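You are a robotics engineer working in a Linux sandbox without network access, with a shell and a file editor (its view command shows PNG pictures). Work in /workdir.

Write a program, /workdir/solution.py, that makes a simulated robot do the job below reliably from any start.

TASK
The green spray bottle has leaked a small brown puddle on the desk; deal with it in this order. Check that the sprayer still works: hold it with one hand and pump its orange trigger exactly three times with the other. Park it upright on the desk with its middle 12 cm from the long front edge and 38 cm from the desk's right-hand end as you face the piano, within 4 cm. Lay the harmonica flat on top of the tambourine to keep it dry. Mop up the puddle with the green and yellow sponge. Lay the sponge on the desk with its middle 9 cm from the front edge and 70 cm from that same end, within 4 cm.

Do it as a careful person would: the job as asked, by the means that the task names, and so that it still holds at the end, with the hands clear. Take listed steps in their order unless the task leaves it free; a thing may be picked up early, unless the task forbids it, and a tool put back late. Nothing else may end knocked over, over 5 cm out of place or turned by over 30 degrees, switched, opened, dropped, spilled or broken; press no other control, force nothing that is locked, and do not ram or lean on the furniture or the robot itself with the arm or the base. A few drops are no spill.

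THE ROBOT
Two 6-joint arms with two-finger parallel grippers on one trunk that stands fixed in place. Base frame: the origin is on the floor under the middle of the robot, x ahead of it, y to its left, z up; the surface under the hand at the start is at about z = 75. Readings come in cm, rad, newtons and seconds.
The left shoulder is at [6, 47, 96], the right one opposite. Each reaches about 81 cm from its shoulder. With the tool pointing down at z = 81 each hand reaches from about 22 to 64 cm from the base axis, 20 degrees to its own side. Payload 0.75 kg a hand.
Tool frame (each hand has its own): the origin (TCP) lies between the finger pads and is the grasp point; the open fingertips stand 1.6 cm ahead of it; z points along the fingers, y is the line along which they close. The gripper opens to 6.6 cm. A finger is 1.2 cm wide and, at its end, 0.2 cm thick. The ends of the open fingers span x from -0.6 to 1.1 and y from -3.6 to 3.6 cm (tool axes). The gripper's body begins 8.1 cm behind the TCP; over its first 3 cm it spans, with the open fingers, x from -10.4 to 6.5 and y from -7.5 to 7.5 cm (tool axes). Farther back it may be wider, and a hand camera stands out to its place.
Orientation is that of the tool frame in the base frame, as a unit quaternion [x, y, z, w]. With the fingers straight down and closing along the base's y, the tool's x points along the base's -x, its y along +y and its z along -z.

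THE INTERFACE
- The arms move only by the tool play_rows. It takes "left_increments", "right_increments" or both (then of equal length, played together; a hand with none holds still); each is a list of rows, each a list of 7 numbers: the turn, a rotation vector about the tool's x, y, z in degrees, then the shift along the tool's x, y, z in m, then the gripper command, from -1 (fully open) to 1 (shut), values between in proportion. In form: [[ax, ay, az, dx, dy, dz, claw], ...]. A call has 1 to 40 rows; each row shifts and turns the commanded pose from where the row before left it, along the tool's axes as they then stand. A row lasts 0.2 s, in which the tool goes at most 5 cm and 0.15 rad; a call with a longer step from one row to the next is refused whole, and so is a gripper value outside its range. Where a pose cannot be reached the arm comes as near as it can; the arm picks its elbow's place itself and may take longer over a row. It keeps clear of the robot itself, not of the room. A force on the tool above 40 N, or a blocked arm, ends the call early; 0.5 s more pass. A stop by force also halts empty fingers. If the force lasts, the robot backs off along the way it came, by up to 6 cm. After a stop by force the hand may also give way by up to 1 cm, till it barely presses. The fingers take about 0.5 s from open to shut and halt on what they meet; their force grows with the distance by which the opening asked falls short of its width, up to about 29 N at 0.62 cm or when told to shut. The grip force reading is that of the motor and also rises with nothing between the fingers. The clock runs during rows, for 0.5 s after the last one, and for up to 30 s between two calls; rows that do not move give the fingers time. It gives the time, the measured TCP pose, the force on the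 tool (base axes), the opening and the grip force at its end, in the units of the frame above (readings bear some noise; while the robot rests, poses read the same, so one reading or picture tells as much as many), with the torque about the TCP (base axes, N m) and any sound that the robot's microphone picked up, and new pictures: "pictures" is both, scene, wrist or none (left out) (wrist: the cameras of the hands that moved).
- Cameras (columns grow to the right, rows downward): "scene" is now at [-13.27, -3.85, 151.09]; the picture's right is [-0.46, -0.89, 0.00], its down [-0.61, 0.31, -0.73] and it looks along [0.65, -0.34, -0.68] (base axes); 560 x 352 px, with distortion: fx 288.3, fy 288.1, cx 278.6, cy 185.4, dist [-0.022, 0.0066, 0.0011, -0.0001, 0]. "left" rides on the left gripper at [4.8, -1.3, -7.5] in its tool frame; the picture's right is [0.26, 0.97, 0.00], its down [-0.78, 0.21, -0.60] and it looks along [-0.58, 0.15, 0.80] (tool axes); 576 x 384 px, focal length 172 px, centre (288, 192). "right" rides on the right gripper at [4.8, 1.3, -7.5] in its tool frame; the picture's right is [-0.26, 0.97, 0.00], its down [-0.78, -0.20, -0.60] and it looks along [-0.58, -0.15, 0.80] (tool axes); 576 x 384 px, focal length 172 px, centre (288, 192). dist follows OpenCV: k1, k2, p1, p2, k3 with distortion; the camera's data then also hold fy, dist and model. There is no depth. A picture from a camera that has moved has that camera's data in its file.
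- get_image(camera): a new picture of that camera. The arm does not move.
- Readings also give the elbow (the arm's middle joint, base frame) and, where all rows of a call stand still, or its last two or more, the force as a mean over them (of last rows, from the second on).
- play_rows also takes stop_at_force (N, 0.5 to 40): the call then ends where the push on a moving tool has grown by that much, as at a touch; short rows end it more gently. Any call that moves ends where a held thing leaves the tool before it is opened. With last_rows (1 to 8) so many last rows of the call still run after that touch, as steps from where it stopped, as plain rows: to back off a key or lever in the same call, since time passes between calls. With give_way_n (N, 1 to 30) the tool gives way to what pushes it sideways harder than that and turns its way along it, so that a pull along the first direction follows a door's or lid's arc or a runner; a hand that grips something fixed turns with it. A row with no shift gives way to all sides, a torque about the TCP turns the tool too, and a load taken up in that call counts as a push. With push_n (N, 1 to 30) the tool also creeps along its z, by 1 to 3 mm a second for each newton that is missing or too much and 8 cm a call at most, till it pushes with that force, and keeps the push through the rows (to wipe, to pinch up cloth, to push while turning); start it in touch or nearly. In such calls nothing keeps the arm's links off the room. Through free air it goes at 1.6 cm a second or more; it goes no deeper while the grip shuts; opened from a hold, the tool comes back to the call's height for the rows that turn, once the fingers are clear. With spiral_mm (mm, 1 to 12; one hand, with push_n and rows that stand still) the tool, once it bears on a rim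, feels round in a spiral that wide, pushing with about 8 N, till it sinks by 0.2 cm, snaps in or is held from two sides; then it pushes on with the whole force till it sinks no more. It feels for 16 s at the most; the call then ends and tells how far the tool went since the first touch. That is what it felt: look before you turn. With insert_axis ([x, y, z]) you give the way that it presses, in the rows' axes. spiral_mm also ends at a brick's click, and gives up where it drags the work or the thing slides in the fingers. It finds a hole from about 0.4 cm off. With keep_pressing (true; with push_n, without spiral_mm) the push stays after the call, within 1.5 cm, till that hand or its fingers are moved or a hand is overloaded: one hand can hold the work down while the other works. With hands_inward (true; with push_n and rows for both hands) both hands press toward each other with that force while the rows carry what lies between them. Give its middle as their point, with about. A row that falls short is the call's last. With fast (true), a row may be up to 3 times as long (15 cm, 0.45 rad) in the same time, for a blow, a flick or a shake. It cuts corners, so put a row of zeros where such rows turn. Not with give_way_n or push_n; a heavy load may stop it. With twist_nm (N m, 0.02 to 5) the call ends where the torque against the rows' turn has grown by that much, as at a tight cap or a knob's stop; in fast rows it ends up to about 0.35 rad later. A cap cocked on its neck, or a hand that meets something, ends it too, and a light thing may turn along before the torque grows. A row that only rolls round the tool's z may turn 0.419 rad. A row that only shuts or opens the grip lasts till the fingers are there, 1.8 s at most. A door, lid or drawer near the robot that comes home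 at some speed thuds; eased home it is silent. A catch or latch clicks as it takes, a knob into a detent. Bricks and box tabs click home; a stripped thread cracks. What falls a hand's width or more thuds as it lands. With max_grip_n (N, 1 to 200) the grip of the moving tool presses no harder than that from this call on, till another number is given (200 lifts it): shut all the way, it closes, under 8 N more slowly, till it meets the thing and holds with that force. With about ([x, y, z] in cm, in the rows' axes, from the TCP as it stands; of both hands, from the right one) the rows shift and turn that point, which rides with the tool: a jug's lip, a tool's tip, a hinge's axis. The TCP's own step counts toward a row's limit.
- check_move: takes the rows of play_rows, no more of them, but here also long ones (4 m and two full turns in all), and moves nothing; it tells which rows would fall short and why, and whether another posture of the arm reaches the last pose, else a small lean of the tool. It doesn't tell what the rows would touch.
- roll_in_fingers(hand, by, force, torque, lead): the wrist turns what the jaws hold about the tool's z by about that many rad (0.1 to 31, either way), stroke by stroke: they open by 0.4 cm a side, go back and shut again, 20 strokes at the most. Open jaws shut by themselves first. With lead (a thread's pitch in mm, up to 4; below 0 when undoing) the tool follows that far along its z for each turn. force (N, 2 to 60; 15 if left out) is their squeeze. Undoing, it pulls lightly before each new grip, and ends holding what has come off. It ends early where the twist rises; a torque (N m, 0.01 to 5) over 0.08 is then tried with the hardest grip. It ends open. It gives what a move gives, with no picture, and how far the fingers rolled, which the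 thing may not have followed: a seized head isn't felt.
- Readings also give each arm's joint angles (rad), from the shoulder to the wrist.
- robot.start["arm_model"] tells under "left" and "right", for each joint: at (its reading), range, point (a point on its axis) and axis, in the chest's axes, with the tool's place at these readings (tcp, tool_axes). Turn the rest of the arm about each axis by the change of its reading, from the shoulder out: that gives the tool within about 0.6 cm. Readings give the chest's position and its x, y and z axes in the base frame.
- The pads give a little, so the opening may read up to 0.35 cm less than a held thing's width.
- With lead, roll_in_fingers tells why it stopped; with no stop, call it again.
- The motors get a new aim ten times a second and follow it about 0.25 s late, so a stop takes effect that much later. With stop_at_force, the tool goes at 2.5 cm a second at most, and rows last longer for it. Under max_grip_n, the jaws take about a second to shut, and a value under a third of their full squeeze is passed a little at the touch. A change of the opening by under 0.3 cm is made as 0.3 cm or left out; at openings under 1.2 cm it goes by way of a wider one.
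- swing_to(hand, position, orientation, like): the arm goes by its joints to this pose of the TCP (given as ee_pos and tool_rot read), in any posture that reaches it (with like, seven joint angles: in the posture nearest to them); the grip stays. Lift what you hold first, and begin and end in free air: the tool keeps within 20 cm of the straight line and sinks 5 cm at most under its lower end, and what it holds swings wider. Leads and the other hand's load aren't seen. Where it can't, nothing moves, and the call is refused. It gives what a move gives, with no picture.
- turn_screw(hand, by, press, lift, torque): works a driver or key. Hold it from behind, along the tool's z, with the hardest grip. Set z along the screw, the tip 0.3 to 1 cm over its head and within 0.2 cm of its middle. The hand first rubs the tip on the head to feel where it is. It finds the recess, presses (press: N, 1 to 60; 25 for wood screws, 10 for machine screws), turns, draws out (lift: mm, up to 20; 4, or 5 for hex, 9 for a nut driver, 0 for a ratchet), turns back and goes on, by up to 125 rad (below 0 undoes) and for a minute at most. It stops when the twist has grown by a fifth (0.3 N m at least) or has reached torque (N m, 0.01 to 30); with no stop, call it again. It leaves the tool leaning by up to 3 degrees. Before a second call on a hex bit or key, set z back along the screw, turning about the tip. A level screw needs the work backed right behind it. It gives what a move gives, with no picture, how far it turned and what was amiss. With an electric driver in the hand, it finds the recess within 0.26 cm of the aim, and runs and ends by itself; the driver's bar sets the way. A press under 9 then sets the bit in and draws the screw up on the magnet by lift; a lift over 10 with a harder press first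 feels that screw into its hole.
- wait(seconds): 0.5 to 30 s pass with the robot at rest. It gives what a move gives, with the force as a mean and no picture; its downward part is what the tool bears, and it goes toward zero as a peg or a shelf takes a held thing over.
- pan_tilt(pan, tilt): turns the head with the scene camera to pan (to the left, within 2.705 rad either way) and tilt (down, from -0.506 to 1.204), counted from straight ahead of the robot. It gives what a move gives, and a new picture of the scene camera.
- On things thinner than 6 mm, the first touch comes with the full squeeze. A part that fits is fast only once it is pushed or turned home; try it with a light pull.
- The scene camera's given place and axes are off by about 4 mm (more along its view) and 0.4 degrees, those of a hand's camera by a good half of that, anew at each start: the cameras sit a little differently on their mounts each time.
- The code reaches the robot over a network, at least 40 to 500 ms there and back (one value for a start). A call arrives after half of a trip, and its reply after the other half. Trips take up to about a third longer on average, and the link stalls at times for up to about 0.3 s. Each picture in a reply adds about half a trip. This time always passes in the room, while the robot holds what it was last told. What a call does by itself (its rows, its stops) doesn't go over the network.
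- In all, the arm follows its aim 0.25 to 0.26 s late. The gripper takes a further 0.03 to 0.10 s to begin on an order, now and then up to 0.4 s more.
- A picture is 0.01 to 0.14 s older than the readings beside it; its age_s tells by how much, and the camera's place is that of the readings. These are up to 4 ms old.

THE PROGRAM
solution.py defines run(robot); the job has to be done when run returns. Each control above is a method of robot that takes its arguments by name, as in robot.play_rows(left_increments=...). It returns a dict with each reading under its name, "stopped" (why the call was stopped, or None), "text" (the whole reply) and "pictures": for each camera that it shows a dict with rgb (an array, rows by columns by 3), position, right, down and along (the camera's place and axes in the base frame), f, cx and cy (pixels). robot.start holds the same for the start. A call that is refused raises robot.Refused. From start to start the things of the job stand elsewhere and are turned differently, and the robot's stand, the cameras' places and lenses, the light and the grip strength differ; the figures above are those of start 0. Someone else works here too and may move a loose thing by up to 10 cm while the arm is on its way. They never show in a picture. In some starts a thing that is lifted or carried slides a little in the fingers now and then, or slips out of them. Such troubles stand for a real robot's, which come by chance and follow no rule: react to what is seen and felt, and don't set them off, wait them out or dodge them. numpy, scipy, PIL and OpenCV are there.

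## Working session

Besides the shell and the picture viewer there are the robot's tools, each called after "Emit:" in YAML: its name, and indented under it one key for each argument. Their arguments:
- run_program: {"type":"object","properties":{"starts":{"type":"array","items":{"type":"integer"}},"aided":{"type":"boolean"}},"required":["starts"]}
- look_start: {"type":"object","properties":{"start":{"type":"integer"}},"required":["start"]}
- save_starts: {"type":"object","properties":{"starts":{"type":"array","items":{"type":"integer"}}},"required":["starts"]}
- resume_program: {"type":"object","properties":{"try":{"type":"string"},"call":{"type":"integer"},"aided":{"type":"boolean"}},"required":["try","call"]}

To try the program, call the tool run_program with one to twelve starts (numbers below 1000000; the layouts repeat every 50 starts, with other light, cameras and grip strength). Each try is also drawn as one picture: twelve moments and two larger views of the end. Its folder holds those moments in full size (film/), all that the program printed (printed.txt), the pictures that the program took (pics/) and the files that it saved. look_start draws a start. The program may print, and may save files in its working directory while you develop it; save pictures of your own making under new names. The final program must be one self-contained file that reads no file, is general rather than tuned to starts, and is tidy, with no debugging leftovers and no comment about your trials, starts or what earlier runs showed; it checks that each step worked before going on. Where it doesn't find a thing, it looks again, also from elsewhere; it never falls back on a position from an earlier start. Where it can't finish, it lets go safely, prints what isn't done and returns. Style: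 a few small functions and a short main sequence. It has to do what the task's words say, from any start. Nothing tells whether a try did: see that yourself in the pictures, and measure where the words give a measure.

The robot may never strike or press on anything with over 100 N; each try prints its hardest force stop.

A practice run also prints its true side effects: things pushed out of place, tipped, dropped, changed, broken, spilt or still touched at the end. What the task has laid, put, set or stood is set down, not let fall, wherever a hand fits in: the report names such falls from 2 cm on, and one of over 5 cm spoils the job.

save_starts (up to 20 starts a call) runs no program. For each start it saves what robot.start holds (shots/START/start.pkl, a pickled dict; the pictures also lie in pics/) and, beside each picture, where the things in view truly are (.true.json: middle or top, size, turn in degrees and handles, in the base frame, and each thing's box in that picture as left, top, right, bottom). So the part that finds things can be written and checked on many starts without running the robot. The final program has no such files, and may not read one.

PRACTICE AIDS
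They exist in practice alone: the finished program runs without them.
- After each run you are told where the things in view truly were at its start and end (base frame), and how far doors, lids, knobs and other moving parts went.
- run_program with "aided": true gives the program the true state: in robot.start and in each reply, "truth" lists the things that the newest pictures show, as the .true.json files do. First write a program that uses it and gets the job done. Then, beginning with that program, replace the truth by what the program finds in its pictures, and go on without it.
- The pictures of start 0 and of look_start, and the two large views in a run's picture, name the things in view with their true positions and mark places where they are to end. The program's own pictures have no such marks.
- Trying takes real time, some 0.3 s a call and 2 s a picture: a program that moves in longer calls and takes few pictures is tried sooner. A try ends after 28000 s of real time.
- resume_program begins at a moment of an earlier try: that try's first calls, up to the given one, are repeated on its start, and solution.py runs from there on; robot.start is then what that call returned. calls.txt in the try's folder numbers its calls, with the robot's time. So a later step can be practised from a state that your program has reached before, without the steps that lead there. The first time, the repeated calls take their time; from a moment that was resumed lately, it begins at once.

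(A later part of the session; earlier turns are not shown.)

```bash
cd /workdir && cat src/b_arm.py
```

```text
# ---------------------------------------------------------------- the arms

UPPER_ARM, FOREARM, HAND = 30.59, 30.0, 20.0
OPENING = 6.6
SAG = 0.7    # how far the tool hangs below its aim
CLEAR_HEIGHT = DESK + 30
TRUNK = grid((5.5, 18), (-60, 60), 1.5, 8.3).reshape(-1, 3)
# Balls (x, y, z and radius, in the tool's frame) that cover the marker, the camera and the body of a hand.
HAND_BALLS = np.array([(-9.2, 0, -9.4, 1.5), (4.8, 0, -9, 2.3), (0, 5.3, -10, 2.3), (0, -5.3, -10, 2.3),
                       (0, 0, -14, 3.5)])


class Link:
    """The robot, with its newest readings and the number of clicks that it has heard."""

    def __init__(self, robot):
        self.robot, self.start, self.readings, self.clicks = robot, robot.start, dict(robot.start), 0

    def call(self, control, **arguments):
        try:
            reply = getattr(self.robot, control)(**arguments)
        except self.robot.Refused as refusal:
            raise Trouble(f"the robot refused a move: {refusal}")
        self.readings.update(reply)
        self.clicks += str(reply.get("heard")).count("click")
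        return reply


class Arm:
    """One arm. Its poses are corrected to what the head camera sees; only aim is kept as the motors read it.

    Its joints are: azimuth, rise of the upper arm, rise of the forearm, and the wrist's roll, pitch and roll.
    """

    def __init__(self, link, side, rest):
        self.link, self.side, self.rest = link, side, rest
        self.shoulder = np.add(link.start["chest position"], link.start["arm_model"][side]["point"][1])
        self.gain = View(link.start["pictures"][side]).gain
        self.offset, self.twist = np.zeros(3), np.zeros(3)
        self.lens, self.clarity = np.zeros(3), 0.8
        self.aim, self.claw, self.load = self.reading(), -1.0, None

    def reading(self):
        return (np.array(self.link.readings[self.side + "_ee_pos"], float),
                Rotation.from_quat(self.link.readings[self.side + "_tool_rot"]).as_matrix())

    def width(self):
        return self.link.readings[self.side + "_width"]

    def pose(self):
        return self.corrected(self.reading(), 1)

    def corrected(self, pose, way):
        """A read pose as it truly is (way 1), or the reverse (way -1)."""
        return pose[0] + way * self.offset, self.links(self.joints(pose) + way * np.r_[0, 0, 0, self.twist])[2][1]

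    def joints(self, pose):
        wrist = pose[0] - HAND * pose[1][:, 2] - self.shoulder
        span = min(np.linalg.norm(wrist), UPPER_ARM + FOREARM - 0.01)
        azimuth, rise = np.arctan2(wrist[1], wrist[0]), np.arctan2(wrist[2], np.hypot(*wrist[:2]))
        upper = rise + np.arccos((UPPER_ARM ** 2 + span ** 2 - FOREARM ** 2) / (2 * UPPER_ARM * span))
        lower = rise - np.arccos((FOREARM ** 2 + span ** 2 - UPPER_ARM ** 2) / (2 * FOREARM * span))
        forearm = Rotation.from_euler("ZY", [azimuth, -lower]).as_matrix()
        return np.r_[azimuth, upper, lower, Rotation.from_matrix(forearm.T @ pose[1] @ LEVEL.T).as_euler("XYX")]

    def links(self, joints):
        """The elbow, the wrist and the tool's pose."""
        upper, lower = Rotation.from_euler("ZY", [[joints[0], -joints[1]], [joints[0], -joints[2]]]).as_matrix()
        elbow = self.shoulder + UPPER_ARM * upper[:, 0]
        wrist = elbow + FOREARM * lower[:, 0]
        rot = lower @ Rotation.from_euler("XYX", joints[3:]).as_matrix() @ LEVEL
        return elbow, wrist, (wrist + HAND * rot[:, 2], rot)

    def slack(self, pose, clouds):
        """For each cloud of obstacles: the room in cm that a pose leaves to it, the desk, the reach and the joints."""
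        joints = self.joints(pose)
        elbow, wrist, _ = self.links(joints)
        limits = min(joints[1] - 0.2, 2.9 - abs(joints[3]), 2.9 - abs(joints[5]), 2.1 - joints[4], joints[4] - 0.3)
        centres = np.vstack([placed(HAND_BALLS[:, :3], pose), np.linspace(elbow, wrist, 9)])
        radii = np.r_[HAND_BALLS[:, 3], [4] * 9] + 0.7
        gaps = [np.min(np.minimum(cloud.query(centres)[0], centres[:, 2] - DESK) - radii) for cloud in clouds]
        return np.minimum(gaps, min(58 - np.linalg.norm(wrist - self.shoulder), 20 * limits))

    def play(self, poses, claws=None):
        """Lead the aim through the poses, a row each. Gives False if something stopped it."""
        rows = []
        for pose, claw in zip(poses, [self.claw] * len(poses) if claws is None else claws):
            step = chain(inverse(self.aim), pose)
            rows.append(np.r_[Rotation.from_matrix(step[1]).as_rotvec(degrees=True), step[0] / 100, claw].tolist())
            self.aim, self.claw = pose, claw
        for first in range(0, len(rows), 40):
            reply = self.link.call("play_rows", **{self.side + "_increments": rows[first:first + 40]})
            if reply["stopped"]:
                self.aim = self.reading()
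                return False
        return True

    def line(self, aim, pace):
        """Poses on a straight line to aim, easing in and out; the joints choose which way round the tool turns."""
        start, end = self.joints(self.aim), self.joints(aim)
        shares = easing(max(np.linalg.norm(aim[0] - self.aim[0]) / pace, np.abs(end - start).sum() / 0.09))
        return [(self.aim[0] + s * (aim[0] - self.aim[0]), self.links(start + s * (end - start))[2][1])
                for s in shares[:-1]] + [aim]

    def move(self, goal):
        require(self.play(self.line(self.corrected(goal, -1), 2.0)), f"the {self.side} arm was stopped")

    def nudge(self, by):
        return self.play(self.line(shifted(self.aim, by), 1.0))

    def travel(self, goal):
        """Go up clear of the things on the desk, across, and down to goal."""
        start, end = self.joints(self.aim), self.joints(self.corrected(goal, -1))
        stops, poses = [start, self.raised(start), self.raised(end), end], []
        for a, b in zip(stops, stops[1:]):
            count = int(np.ceil(np.abs(b - a) @ [18, 7, 12, 7.5, 7.5, 7.5]))
            poses += [self.links(a + (b - a) * (k + 1) / count)[2] for k in range(count)]
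        require(self.play(poses), f"the {self.side} arm was stopped")

    def raised(self, joints):
        while self.links(joints)[2][0][2] < CLEAR_HEIGHT and joints[2] < 1.0:
            joints = joints + [0, 0.02, 0.02, 0, 0, 0]
        return joints

    def settle(self, goal, within=0.3):
        """In free air, shift the aim till the soft joints have brought the tool this near to goal along its axes."""
        gain = np.ones(3)
        for _ in range(9):
            now = self.pose()
            miss, swivel = now[1].T @ (goal[0] - now[0]), goal[1] @ now[1].T
            if np.all(np.abs(miss) < within) and Rotation.from_matrix(swivel).magnitude() < 0.035:
                return
            miss *= np.abs(miss) > 0.7 * np.array(within)
            aim = self.aim[0] + now[1] @ (gain * miss), swivel @ self.aim[1]
            require(np.linalg.norm(self.aim[0] - self.reading()[0]) < 4.5 and self.play(self.line(aim, 1.5)),
                    f"the {self.side} arm was held back")
            stuck = np.abs(now[1].T @ (self.pose()[0] - now[0])) < 0.3 * np.abs(miss)
            gain = np.where(stuck & (np.abs(miss) < 0.6), np.minimum(1.6 * gain, 2.5), 1)

    def lower(self, target):
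        """Step down to target, or till something holds the tool up; gives how far above target it ended."""
        moving = False
        for _ in range(20):
            miss, height = target - self.pose()[0], self.reading()[0][2]
            if miss[2] > -0.15:
                break
            step = np.clip(miss * [0.6, 0.6, 1], -0.8, 0.8)
            free = self.nudge(step)
            followed = self.reading()[0][2] - height < 0.3 * step[2]
            if not free or not followed and self.reading()[0][2] - self.aim[0][2] > (1.0 if moving else 2.2):
                break
            moving = moving or followed
        return self.pose()[0][2] - target[2]

    def relax(self, press=0.0):
        """Put the aim where the joints hold the tool as it is, or by press lower."""
        self.nudge(self.reading()[0] + UP * (SAG - press) - self.aim[0])

    def jaws(self, width):
        claw = 1 - 2 * width / OPENING
        if not self.play([self.aim] * 7, [*np.linspace(self.claw, claw, 5)[1:], claw, claw, claw]):
            self.play([self.aim] * 4)

    def holds(self):
        return bool(self.load) and self.load.thing.widths[0] < self.width() < self.load.thing.widths[1]

    def look(self, scene=None):
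        """The hand camera's view. Given the head camera's scene, the arm's errors are first measured against it."""
        view = View(self.link.call("get_image", camera=self.side)["pictures"][self.side], self.gain)
        read = self.reading()
        if self.width() > OPENING - 0.1:
            lens, clarity = lens_error(view, read)
            if clarity > self.clarity and np.linalg.norm(lens) < 0.7:
                self.lens, self.clarity = lens, clarity
        mount = chain(inverse(read), (view.origin + read[1] @ self.lens, view.axes.T))

        def place_camera():
            view.origin, axes = chain(self.pose(), mount)
            view.axes = axes.T
        place_camera()
        if scene:
            now, joints = self.pose(), self.joints(read)
            shift, rot, agreement = register(view, scene, now[0])
            if agreement > 0.7:
                forearm = self.links(joints * [1, 1, 1, 0, 0, 0])[2][1] @ LEVEL.T
                wrist = Rotation.from_matrix(forearm.T @ rot @ now[1] @ LEVEL.T).as_euler("XYX")
                self.offset, self.twist = self.offset + shift, (wrist - joints[3:] + np.pi) % (2 * np.pi) - np.pi
                place_camera()
        return view


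def easing(rows):
    """The shares of a way, one for each of at least so many rows, that begin and end slowly."""
    count = int(rows) + 1
    return 0.5 - 0.5 * np.cos(np.pi * np.arange(1, count + 1) / count)


# ---------------------------------------------------------------- planning

Plan = namedtuple("Plan", "slack grip goal")
Load = namedtuple("Load", "thing grip origin")


def route(arm, grip, start, goal):
    """A function from the share of the way to the pose of a thing that is carried upright, turning as the wrist can."""
    rolled = np.degrees((arm.joints(chain(goal, grip)) - arm.joints(chain(start, grip))) @ [1, 0, 0, 0, 0, -1])
    swing = (heading(goal) - heading(start) - rolled + 180) % 360 - 180 + rolled
    return (lambda share: (start[0] + share * (goal[0] - start[0]), yawed(heading(start) + share * swing))), swing


def plan(arm, options, start, goals, clouds):
    """The grip and the goal that leave most room; an upright hand, a high camera and a short turn are preferred."""
    plans = {-np.inf: Plan(-np.inf, None, None)}
    for grip in options:
        taking = [arm.slack(chain(shifted(start, UP * up), grip), clouds) for up in (0, 5)]
        for goal in goals if taking[0][0] > -2 else []:
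            way, swing = route(arm, grip, start, goal)
            poses = [shifted(way(share), UP * 3) for share in (0.25, 0.5, 0.75, 1)] + [goal]
            sure, likely = np.transpose(taking + [arm.slack(chain(pose, grip), clouds) for pose in poses])
            room = min(sure.min(), 2) + 0.4 * np.minimum(likely[[0, 3, -1]], 6).sum()
            plans[room - 4 * grip[1][2, 2] + 2 * grip[1][2, 0] - abs(swing) / 200] = Plan(sure.min(), grip, goal)
    return plans[max(plans)]


def turns(spot, height=0.0):
    return [on_desk(spot, yaw, height) for yaw in range(0, 360, 15)]


# ---------------------------------------------------------------- finding, taking and laying things

class Workplace:
    """The robot at the desk, and what it knows of it."""

    def __init__(self, robot):
        self.link = Link(robot)
        self.left = Arm(self.link, "left", (np.array([33.0, 36, 108]), yawed(-90) @ DOWN))
        self.right = Arm(self.link, "right", (np.array([33.0, -40, 108]), yawed(90) @ DOWN))
        self.scene = self.corner = self.bottle = self.drum = self.puddle = None

    def look(self):
        """A new picture of the head camera, and the bottle's place in it."""
        self.scene = View(self.link.call("pan_tilt", pan=-0.2, tilt=0.95)["pictures"]["scene"])
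        pose, quality = search(self.scene, BOTTLE.shape)
        self.bottle = pose if quality > BOTTLE.shape.least else self.bottle

    def survey(self):
        """Take the empty hands out of the way and look over the desk."""
        for arm in (self.right, self.left):
            if not arm.load and np.linalg.norm(arm.pose()[0] - arm.rest[0]) > 5:
                if arm.pose()[0][2] < CLEAR_HEIGHT:
                    arm.nudge(UP * 6)
                arm.travel(arm.rest)
        self.look()

    def views(self):
        """The head camera's view and then, for what that does not show, views of the free hands from other places."""
        yield self.scene
        for arm, sign in ((self.left, 1), (self.right, -1)):
            if not arm.load:
                yield arm.look(self.scene)
                arm.travel((np.array([34.0, 10 * sign, 107]), yawed(-30 * sign) @ DOWN))
                view = arm.look(self.scene)
                arm.travel(arm.rest)
                yield view

    def find(self, shape):
        for view in self.views():
            if self.bottle and shape is HARMONICA.shape:
                view.overlook(placed(vertices(BOTTLE.shape), self.bottle), "metal")
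            pose, quality = search(view, shape)
            if quality > shape.least:
                return pose
        raise Trouble(f"the {shape.name} is not to be seen")

    def near(self):
        """A fine grid over the part of the desk that lies before the robot."""
        return grid((self.corner[0] + 3, 54), (-40, 40), 0.25)

    def obstacles(self, thing, pose):
        """Two clouds of points: the known things, with the unknown ones taken to be low, and taken to be tall."""
        spots = grid((24, 70), (-60, 60), 1.0)
        bare = self.scene.bare(spots) | (apart(spots, pose[0]) < 8) | (apart(spots, self.drum[0]) < 11.5)
        unknown = spots[ndimage.binary_opening(~bare)]
        known = [TRUNK, spots[apart(spots, self.drum[0]) < 10.5] + UP * DRUM_HEIGHT]
        if self.bottle and thing is not BOTTLE:
            known.append(placed(vertices(BOTTLE.shape), self.bottle))
        return [cKDTree(np.vstack(known + [unknown + UP * z for z in np.arange(2.5, top, 2.5)])) for top in (8, 16)]

    def grasp(self, arm, thing, pose, grip):
        """Close in on a thing by the hand's own camera and take hold of it."""
        arm.travel(shifted(chain(pose, grip), UP * 8))
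        seen = pose
        for scene, height, doubt in ((self.scene, 4.5, 1.0), (None, 3.3, 0.4), (None, 3.3, 0.2)):
            seen, quality = fit(arm.look(scene), thing.shape, seen, (doubt, doubt, 0, 0, 0, 6 * doubt))
            require(quality > 0.8 * thing.shape.least and apart(seen[0], pose[0]) < 3,
                    f"the {thing.shape.name} has moved")
            arm.settle(shifted(chain(seen, grip), UP * height), max(doubt, 0.2))
        require(arm.lower(chain(seen, grip)[0]) < 0.7, f"the fingers landed on the {thing.shape.name}")
        arm.jaws(0.0)
        arm.load = Load(thing, grip, seen)
        check_hold(arm)

    def hand_on(self, arm, thing, pose):
        """Move a thing that the arm cannot take as it lies to a free place where it can."""
        obstacles, spots = self.obstacles(thing, pose), grid((10, 23), (47, 80), 3.0).reshape(-1, 3) + self.corner
        footprint, near = rings((6.5, 6.5, 0), (3.5, 3.5, 0), (1, 1, 0))[None], self.near()
        wet = near[stains(self.scene, near)]
        free = [spot for spot in spots if self.scene.bare(spot + footprint).all() and not any(apart(wet, spot) < 6.5)]
        goals = [goal for spot in free for goal in turns(spot)[::2]
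                 if max(arm.slack(chain(goal, grip), obstacles)[0] for grip in thing.grips) > 2]
        helper = self.left if arm is self.right else self.right
        way = plan(helper, thing.grips, pose, goals, obstacles)
        require(way.slack > -1, f"the {thing.shape.name} is out of reach")
        self.grasp(helper, thing, pose, way.grip)
        carry(helper, way.goal, 3.0)
        set_down(helper, way.goal)
        self.survey()

    def prepare(self, arm, thing, goals):
        """Where a thing is, in the hand or on the desk, and the plan for taking it to one of the goals."""
        pose, options = (held(arm), [arm.load.grip]) if arm.load else (self.find(thing.shape), thing.grips)
        return pose, plan(arm, options, pose, goals, self.obstacles(thing, pose))

    def bring(self, arm, thing, goals):
        """Pick a thing up unless the arm holds it, and carry it over whichever of the goals suits; gives that goal."""
        pose, way = self.prepare(arm, thing, goals)
        if way.slack < 0 and not arm.load:
            self.hand_on(arm, thing, pose)
            pose, way = self.prepare(arm, thing, goals)
        require(way.slack > -2, f"the {thing.shape.name} cannot be carried there")
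        if not arm.load:
            self.grasp(arm, thing, pose, way.grip)
        carry(arm, way.goal, thing.lift)
        return way.goal

    def let_go(self):
        """Put what is still held back where it came from, or else straight down, and open both hands."""
        for arm in (self.left, self.right):
            with suppress(Trouble):
                if arm.holds():
                    carry(arm, arm.load.origin, arm.load.thing.lift)
                    set_down(arm, arm.load.origin)
            if arm.holds():
                arm.lower(chain(on_desk(held(arm)[0], heading(held(arm))), arm.load.grip)[0])
            arm.jaws(OPENING)
            arm.load = None


def held(arm):
    return chain(arm.pose(), inverse(arm.load.grip))


def check_hold(arm):
    require(arm.holds(), f"the {arm.load.thing.shape.name} is not in the hand")


def carry(arm, goal, lift):
    """Lift the load to lift above the desk and take it, slowly and upright, over goal."""
    grip, now = arm.load.grip, held(arm)
    start, end = on_desk(now[0], heading(now), lift), on_desk(goal[0], heading(goal), lift)
    arm.settle(chain(start, grip), 0.5)
    check_hold(arm)
    way, swing = route(arm, grip, start, end)
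    shares = easing(max(apart(start[0], end[0]) / 1.2, abs(swing) / 4))
    arrived = arm.play([arm.corrected(chain(way(share), grip), -1) for share in shares])
    check_hold(arm)
    require(arrived, f"the {arm.side} arm was stopped")
    arm.settle(chain(end, grip), 0.5)


def set_down(arm, goal):
    """Lower the load till it bears, let go of it and draw the hand up."""
    arm.lower(chain(goal, arm.load.grip)[0] - UP * 0.8)
    check_hold(arm)
    arm.relax()
    arm.jaws(OPENING)
    arm.load = None
    arm.nudge(UP * 6)
```

```bash
cd /workdir && cat src/c_job.py && cat dev/debug.py && cat dev/x.py && ls dev runs* 2>/dev/null | head -100
```

```text
# ---------------------------------------------------------------- the job

PUMPS, TRIES = 3, 6
BOTTLE_PLACE, SPONGE_PLACE = np.array([12.0, 38, 0]), np.array([9.0, 70, 0])    # from the desk's front right corner
BOTTLE_MIDDLE = np.array([0.6, 0, 0])
PUMP_POSES = [on_desk((32.5, -11.5), yaw) for yaw in (-105, -115)]
PINCH = np.array([1.6, 0, 15.8]), yawed(90) @ LEVEL    # in the bottle's frame: fingers at the trigger and the neck


def measure_desk(place):
    """Find the tambourine and the desk's front right corner."""
    place.drum = place.find(TAMBOURINE)
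    views = [arm.look(place.scene) for arm in (place.left, place.right)]
    fronts = [border(view, grid((8, 32), ys, 0.25)[::-1], 0.2, 2) for view, ys in zip(views, ((22, 52), (-50, -28)))]
    fronts = [front[0] for front in fronts if front is not None]
    end = border(place.scene, grid((26, 42), (-90, -40), 0.25).transpose(1, 0, 2)[::-1], 0.3, 8)
    require(fronts and np.ptp(fronts) < 3 and end is not None, "the desk's edges are not to be seen")
    place.corner = np.array([np.mean(fronts), end[1], 0])


def straddle_trigger(left, bottle):
    """Bring the open fingers round the neck and the trigger, looking at each step; gives the bottle's pose."""
    def short_of_it(gap):
        return chain(chain(bottle, PINCH), (-UP * gap, np.eye(3)))
    left.move(shifted(short_of_it(10), UP * 4))
    left.move(short_of_it(8))
    bottle, _ = fit(left.look(), BOTTLE.shape, bottle, (1, 1, 1, 3, 3, 3))
    for gap, doubt in ((6, 0.6), (3.5, 0.3), (2.8, 0.2), (0.6, 0.15)):
        bottle, quality = fit(left.look(), SPRAYER, bottle, [doubt] * 3 + [1 + 4 * doubt] * 3)
        require(quality > SPRAYER.least, "the trigger is not to be seen")
        left.settle(short_of_it(gap), (0.25, 0.13, 0.3) if 1 < gap < 4 else 0.3)
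    left.relax()
    return bottle


def pump(left, bottle):
    """One stroke. The hand follows the trigger, so that the other finger stays at the neck."""
    home, clicks = left.aim, left.link.clicks
    for widths in ([6.0, 5.5, 5.0, 4.5, 4.0] + [3.5] * 4, [4.2, 4.8, 5.4, 6.0] + [OPENING] * 4):
        left.play([shifted(home, -bottle[1][:, 0] * np.clip((5.8 - width) / 2, 0, 0.7)) for width in widths],
                  [1 - 2 * width / OPENING for width in widths])
    require(left.link.clicks > clicks, "the sprayer did not click")


def test_sprayer(place):
    left, right = place.left, place.right
    place.bring(right, BOTTLE, PUMP_POSES)
    try:
        bottle = straddle_trigger(left, held(right))
        while place.link.clicks < PUMPS:
            check_hold(right)
            pump(left, bottle)
    finally:
        left.jaws(OPENING)
        left.nudge(-left.pose()[1][:, 2] * 9)
        left.move(left.rest)


def park_bottle(place):
    goals = [shifted(goal, -goal[1] @ BOTTLE_MIDDLE) for goal in turns(place.corner + BOTTLE_PLACE)]
    set_down(place.right, place.bring(place.right, BOTTLE, goals))


def bottle_parked(place):
    return not place.right.load and apart(placed(BOTTLE_MIDDLE, place.find(BOTTLE.shape)),
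                                          place.corner + BOTTLE_PLACE) < 2


def lay_harmonica(place):
    goal = place.bring(place.right, HARMONICA, turns(place.drum[0], DRUM_HEIGHT))
    seen, quality = fit(place.right.look(), TAMBOURINE, place.drum, (2, 2, 0, 0, 0, 0))
    require(quality > 0.3 and apart(seen[0], goal[0]) < 3, "the tambourine has moved")
    set_down(place.right, goal)


def harmonica_laid(place):
    """Whether a long thing lies near the middle of the tambourine's skin."""
    place.drum = place.find(TAMBOURINE)
    spots = grid((-8, 8), (-8, 8), 0.25, DRUM_HEIGHT + 1) + place.drum[0] * [1, 1, 0]
    spots = spots[apart(spots, place.drum[0]) < 8]
    light = place.scene.sample(place.scene.rgb[..., 0], spots[None])[0]
    covered = spots[light < 0.85 * np.median(light)]
    return 15 < len(covered) * 0.25 ** 2 < 70 and apart(covered.mean(axis=0), place.drum[0]) < 3.5


def find_puddle(place):
    """Which points of the near grid make up the largest stain."""
    spots = place.near()
    for view in place.views():
        labels, _ = ndimage.label(stains(view, spots) & (apart(spots, place.drum[0]) > 14))
        areas = np.bincount(labels.ravel(), minlength=2)[1:] * 0.25 ** 2
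        if areas.max() > 18:
            return labels == 1 + areas.argmax()
    raise Trouble("the puddle is not to be seen")


def mop_puddle(place):
    """Rub the sponge round and round on the puddle, first barely touching, then take it aside to have a look."""
    left = place.left
    if place.puddle is None:
        place.puddle = find_puddle(place)
    over = place.bring(left, SPONGE, turns(place.near()[place.puddle].mean(axis=0)))
    touching = chain(over, left.load.grip)
    left.lower(touching[0])
    for radius, depth in ((2.0, 0.1), (3.0, 0.3)):
        for angle in range(0, 360, 45):
            left.settle(shifted(touching, yawed(angle) @ [radius, 0, -depth]), 0.4)
            check_hold(left)
    carry(left, shifted(over, np.array([0, 20, 0])), SPONGE.lift)
    place.look()


def puddle_gone(place):
    if place.puddle is None:
        return False
    for view in place.views():
        if view.bare(place.near())[place.puddle].mean() > 0.9:
            return stains(view, place.near())[place.puddle].mean() < 0.04
    return False


def lay_sponge(place):
    set_down(place.left, place.bring(place.left, SPONGE, turns(place.corner + SPONGE_PLACE)))


def sponge_laid(place):
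    return not place.left.load and apart(place.find(SPONGE.shape)[0], place.corner + SPONGE_PLACE) < 2


Step = namedtuple("Step", "words act done")
MEASURE = Step("measure the desk", measure_desk, lambda place: place.corner is not None)
PUMP = Step("pump the sprayer three times", test_sprayer, lambda place: place.link.clicks >= PUMPS)
PARK = Step("park the spray bottle", park_bottle, bottle_parked)
RESCUE = Step("lay the harmonica on the tambourine", lay_harmonica, harmonica_laid)
MOP = Step("mop up the puddle", mop_puddle, puddle_gone)
LAY = Step("lay the sponge down", lay_sponge, sponge_laid)


def attempt(place, step):
    """Act till the step is seen to be done; after trouble, let go and look again. Gives whether it was done."""
    for tries in range(TRIES + 1):
        try:
            if not (place.left.load or place.right.load):
                place.survey()
            if step.done(place):
                return True
            require(tries < TRIES, "it has been tried often enough")
            step.act(place)
        except Trouble as trouble:
            print(f"Trying to {step.words}: {trouble}.")
            place.let_go()
    return False


def run(robot):
    place = Workplace(robot)
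    job, review = [MEASURE, PUMP, PARK, RESCUE, MOP, LAY], [PARK, RESCUE]
    for steps in (job, review):
        for number, step in enumerate(steps):
            if not attempt(place, step):
                print("Not done:", "; ".join(undone.words for undone in steps[number:]))
                return
    print("All done.")


# ---- development only
import pickle, traceback, sys
np.set_printoptions(precision=2, suppress=True, linewidth=200)
RESUME = None
_LOG, _STATE, _FITS, _NOTES = [], {}, [], []
def note(*a, loud=False):
    s = ' '.join(['[%d %.0fs]' % (len(_LOG), _STATE.get('clock', 0))] + [('%.2f' % v) if isinstance(v, (float, np.floating)) else str(v) for v in a])
    _NOTES.append(s)
    if loud: print(s)
class _Rec:
    def __init__(s, robot):
        s._r = robot; s.start = robot.start; s.Refused = robot.Refused; s.old = []
        if RESUME:
            s.start, log = pickle.load(open('/workdir/runs/%s/log.pkl' % RESUME[0], 'rb'))[:2]; s.old = log[:RESUME[1]]
        _STATE['start'] = s.start
    def __getattr__(s, n):
        def call(**kw):
            if len(_LOG) < len(s.old): assert s.old[len(_LOG)][0] == n, 'replay differs at %d' % len(_LOG)
            rep = s.old[len(_LOG)][2] if len(_LOG) < len(s.old) else getattr(s._r, n)(**kw); _LOG.append((n, kw, dict(rep)))
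            if 'clock' in rep: _STATE['clock'] = rep['clock']
            if rep.get('stopped'): note('STOPPED', str(rep['stopped'])[:150], loud='as much as was asked' not in rep['stopped'])
            if rep.get('heard'): note('SOUND', rep['heard'], loud=rep['heard'] != 'click')
            return rep
        return call
def _p(pose): return '%s %s' % (pose[0], Rotation.from_matrix(pose[1]).as_euler('ZYX', degrees=True).round())
def _wrap(owner, name, after):
    get = (lambda: owner[name]) if isinstance(owner, dict) else (lambda: getattr(owner, name))
    f = get()
    def g(*a, **k):
        out = f(*a, **k); after(out, *a, **k); return out
    g.__name__ = name
    owner.__setitem__(name, g) if isinstance(owner, dict) else setattr(owner, name, g)
def _fit(out, view, shape, guess, doubt, rounds=25):
    if rounds > 6:
        call = max([i for i, l in enumerate(_LOG) for p in (l[2].get('pictures') or {}).values() if p is view.camera] or [-1])
        _FITS.append((call, shape.name, view.origin.copy(), view.axes.copy(), view.gain, out))
        note('fit', call + 1, shape.name[:16], _p(out[0]), 'q', out[1])
def _arm(tag):
    def after(out, arm, *a, **k):
        r = arm.link.readings
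        if tag == 'nudge' and sys._getframe(2).f_code.co_name in ('lower', 'relax'): return
        miss = 'miss %s' % (a[0][0] - arm.pose()[0]) if tag == 'settle' else ('-> %s' % (out if not isinstance(out, float) else round(out, 2)))
        note(' ', tag, arm.side[0], arm.pose()[0], miss, 'lag', (arm.reading()[0] - arm.aim[0]).round(1), 'F', np.round(r[arm.side + '_contact_force']), 'w', arm.width(), r[arm.side + '_gripper_force'])
    return after
_G = globals()
_wrap(_G, 'fit', _fit)
_wrap(_G, 'register', lambda o, *a: note('reg', o[0], Rotation.from_matrix(o[1]).as_rotvec(degrees=True), o[2]))
_wrap(_G, 'lens_error', lambda o, *a: note('lens', o[0], o[1]) if o[1] > 0.8 else 0)
_wrap(_G, 'plan', lambda o, arm, *a: note('plan', arm.side, 'slack', o.slack, *(() if o.grip is None else ('grip', o.grip[0], 'z', o.grip[1][:, 2], 'camhigh', o.grip[1][2, 0], 'goal', _p(o.goal)))))
_wrap(_G, 'measure_desk', lambda o, p: note('corner', p.corner))
for _n in ('settle', 'lower', 'jaws', 'nudge', 'relax'): _wrap(Arm, _n, _arm(_n))
MEASURE = MEASURE._replace(act=measure_desk)
_wrap(_G, 'stains', lambda o, v, s: note('stains', o.sum() / 16))
_require = require
def require(c, m):
    if not c: note('TROUBLE', m); print('[%d]' % len(_LOG), end=' ')
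    _require(c, m)
_run = run
def run(robot):
    try: _run(_Rec(robot))
    except Exception: print(traceback.format_exc()[-1200:])
    finally:
        pickle.dump((_STATE['start'], _LOG, _FITS), open('log.pkl', 'wb')); open('notes.txt', 'w').write('\n'.join(_NOTES) + '\n')
RESUME = ('019_start1', 167)
def _pic(arm, tag):
    r = arm.link.robot.get_image(camera=arm.side)
    t = [x for x in r.get('truth', []) if 'sponge' in str(x)][:1]
    print(len(_LOG), tag, arm.pose()[0].round(1), [(x['centre'], x['top_z']) for x in t], 'w', arm.width(), arm.link.readings['left_gripper_force'], 'Fz', arm.link.readings['left_contact_force'][2])
_jaws = Arm.jaws
def jaws(arm, width):
    if len(_LOG) < 167: return _jaws(arm, width)
    _pic(arm, 'down')
    for w in (5, 4, 3, 2, 0):
        _jaws(arm, w); _pic(arm, w)
    raise SystemExit
Arm.jaws = jaws
dev:
c1.py
debug.py
e1.py
e2.py
e3.py
e4.py
film.py
h1.py
h2.py
imgs.py
kin.py
p1_head.py
p2_arm.py
pics.py
s1.py
s2.py
s3.py
s4.py
s5.py
show.py
t1.py
t2.py
t3.py
t4.py
t5.py
t6.py
u1.py
u2.py
u3.py
u4.py
u5.py
u6.py
v1.py
v2.py
viz.py
x.py
x_base.py

runs:
003_start0
004_start0
005_start0
006_start1
006_start10
006_start11
006_start12
006_start2
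006_start3
006_start4
006_start5
006_start6
006_start7
006_start8
006_start9
007_start0
008_start0
009_start0
010_start0
011_start0
012_start0
013_start0
014_start0
015_start0
016_start0
017_start0
018_start0
019_start1
019_start2
019_start3
020_start1
```

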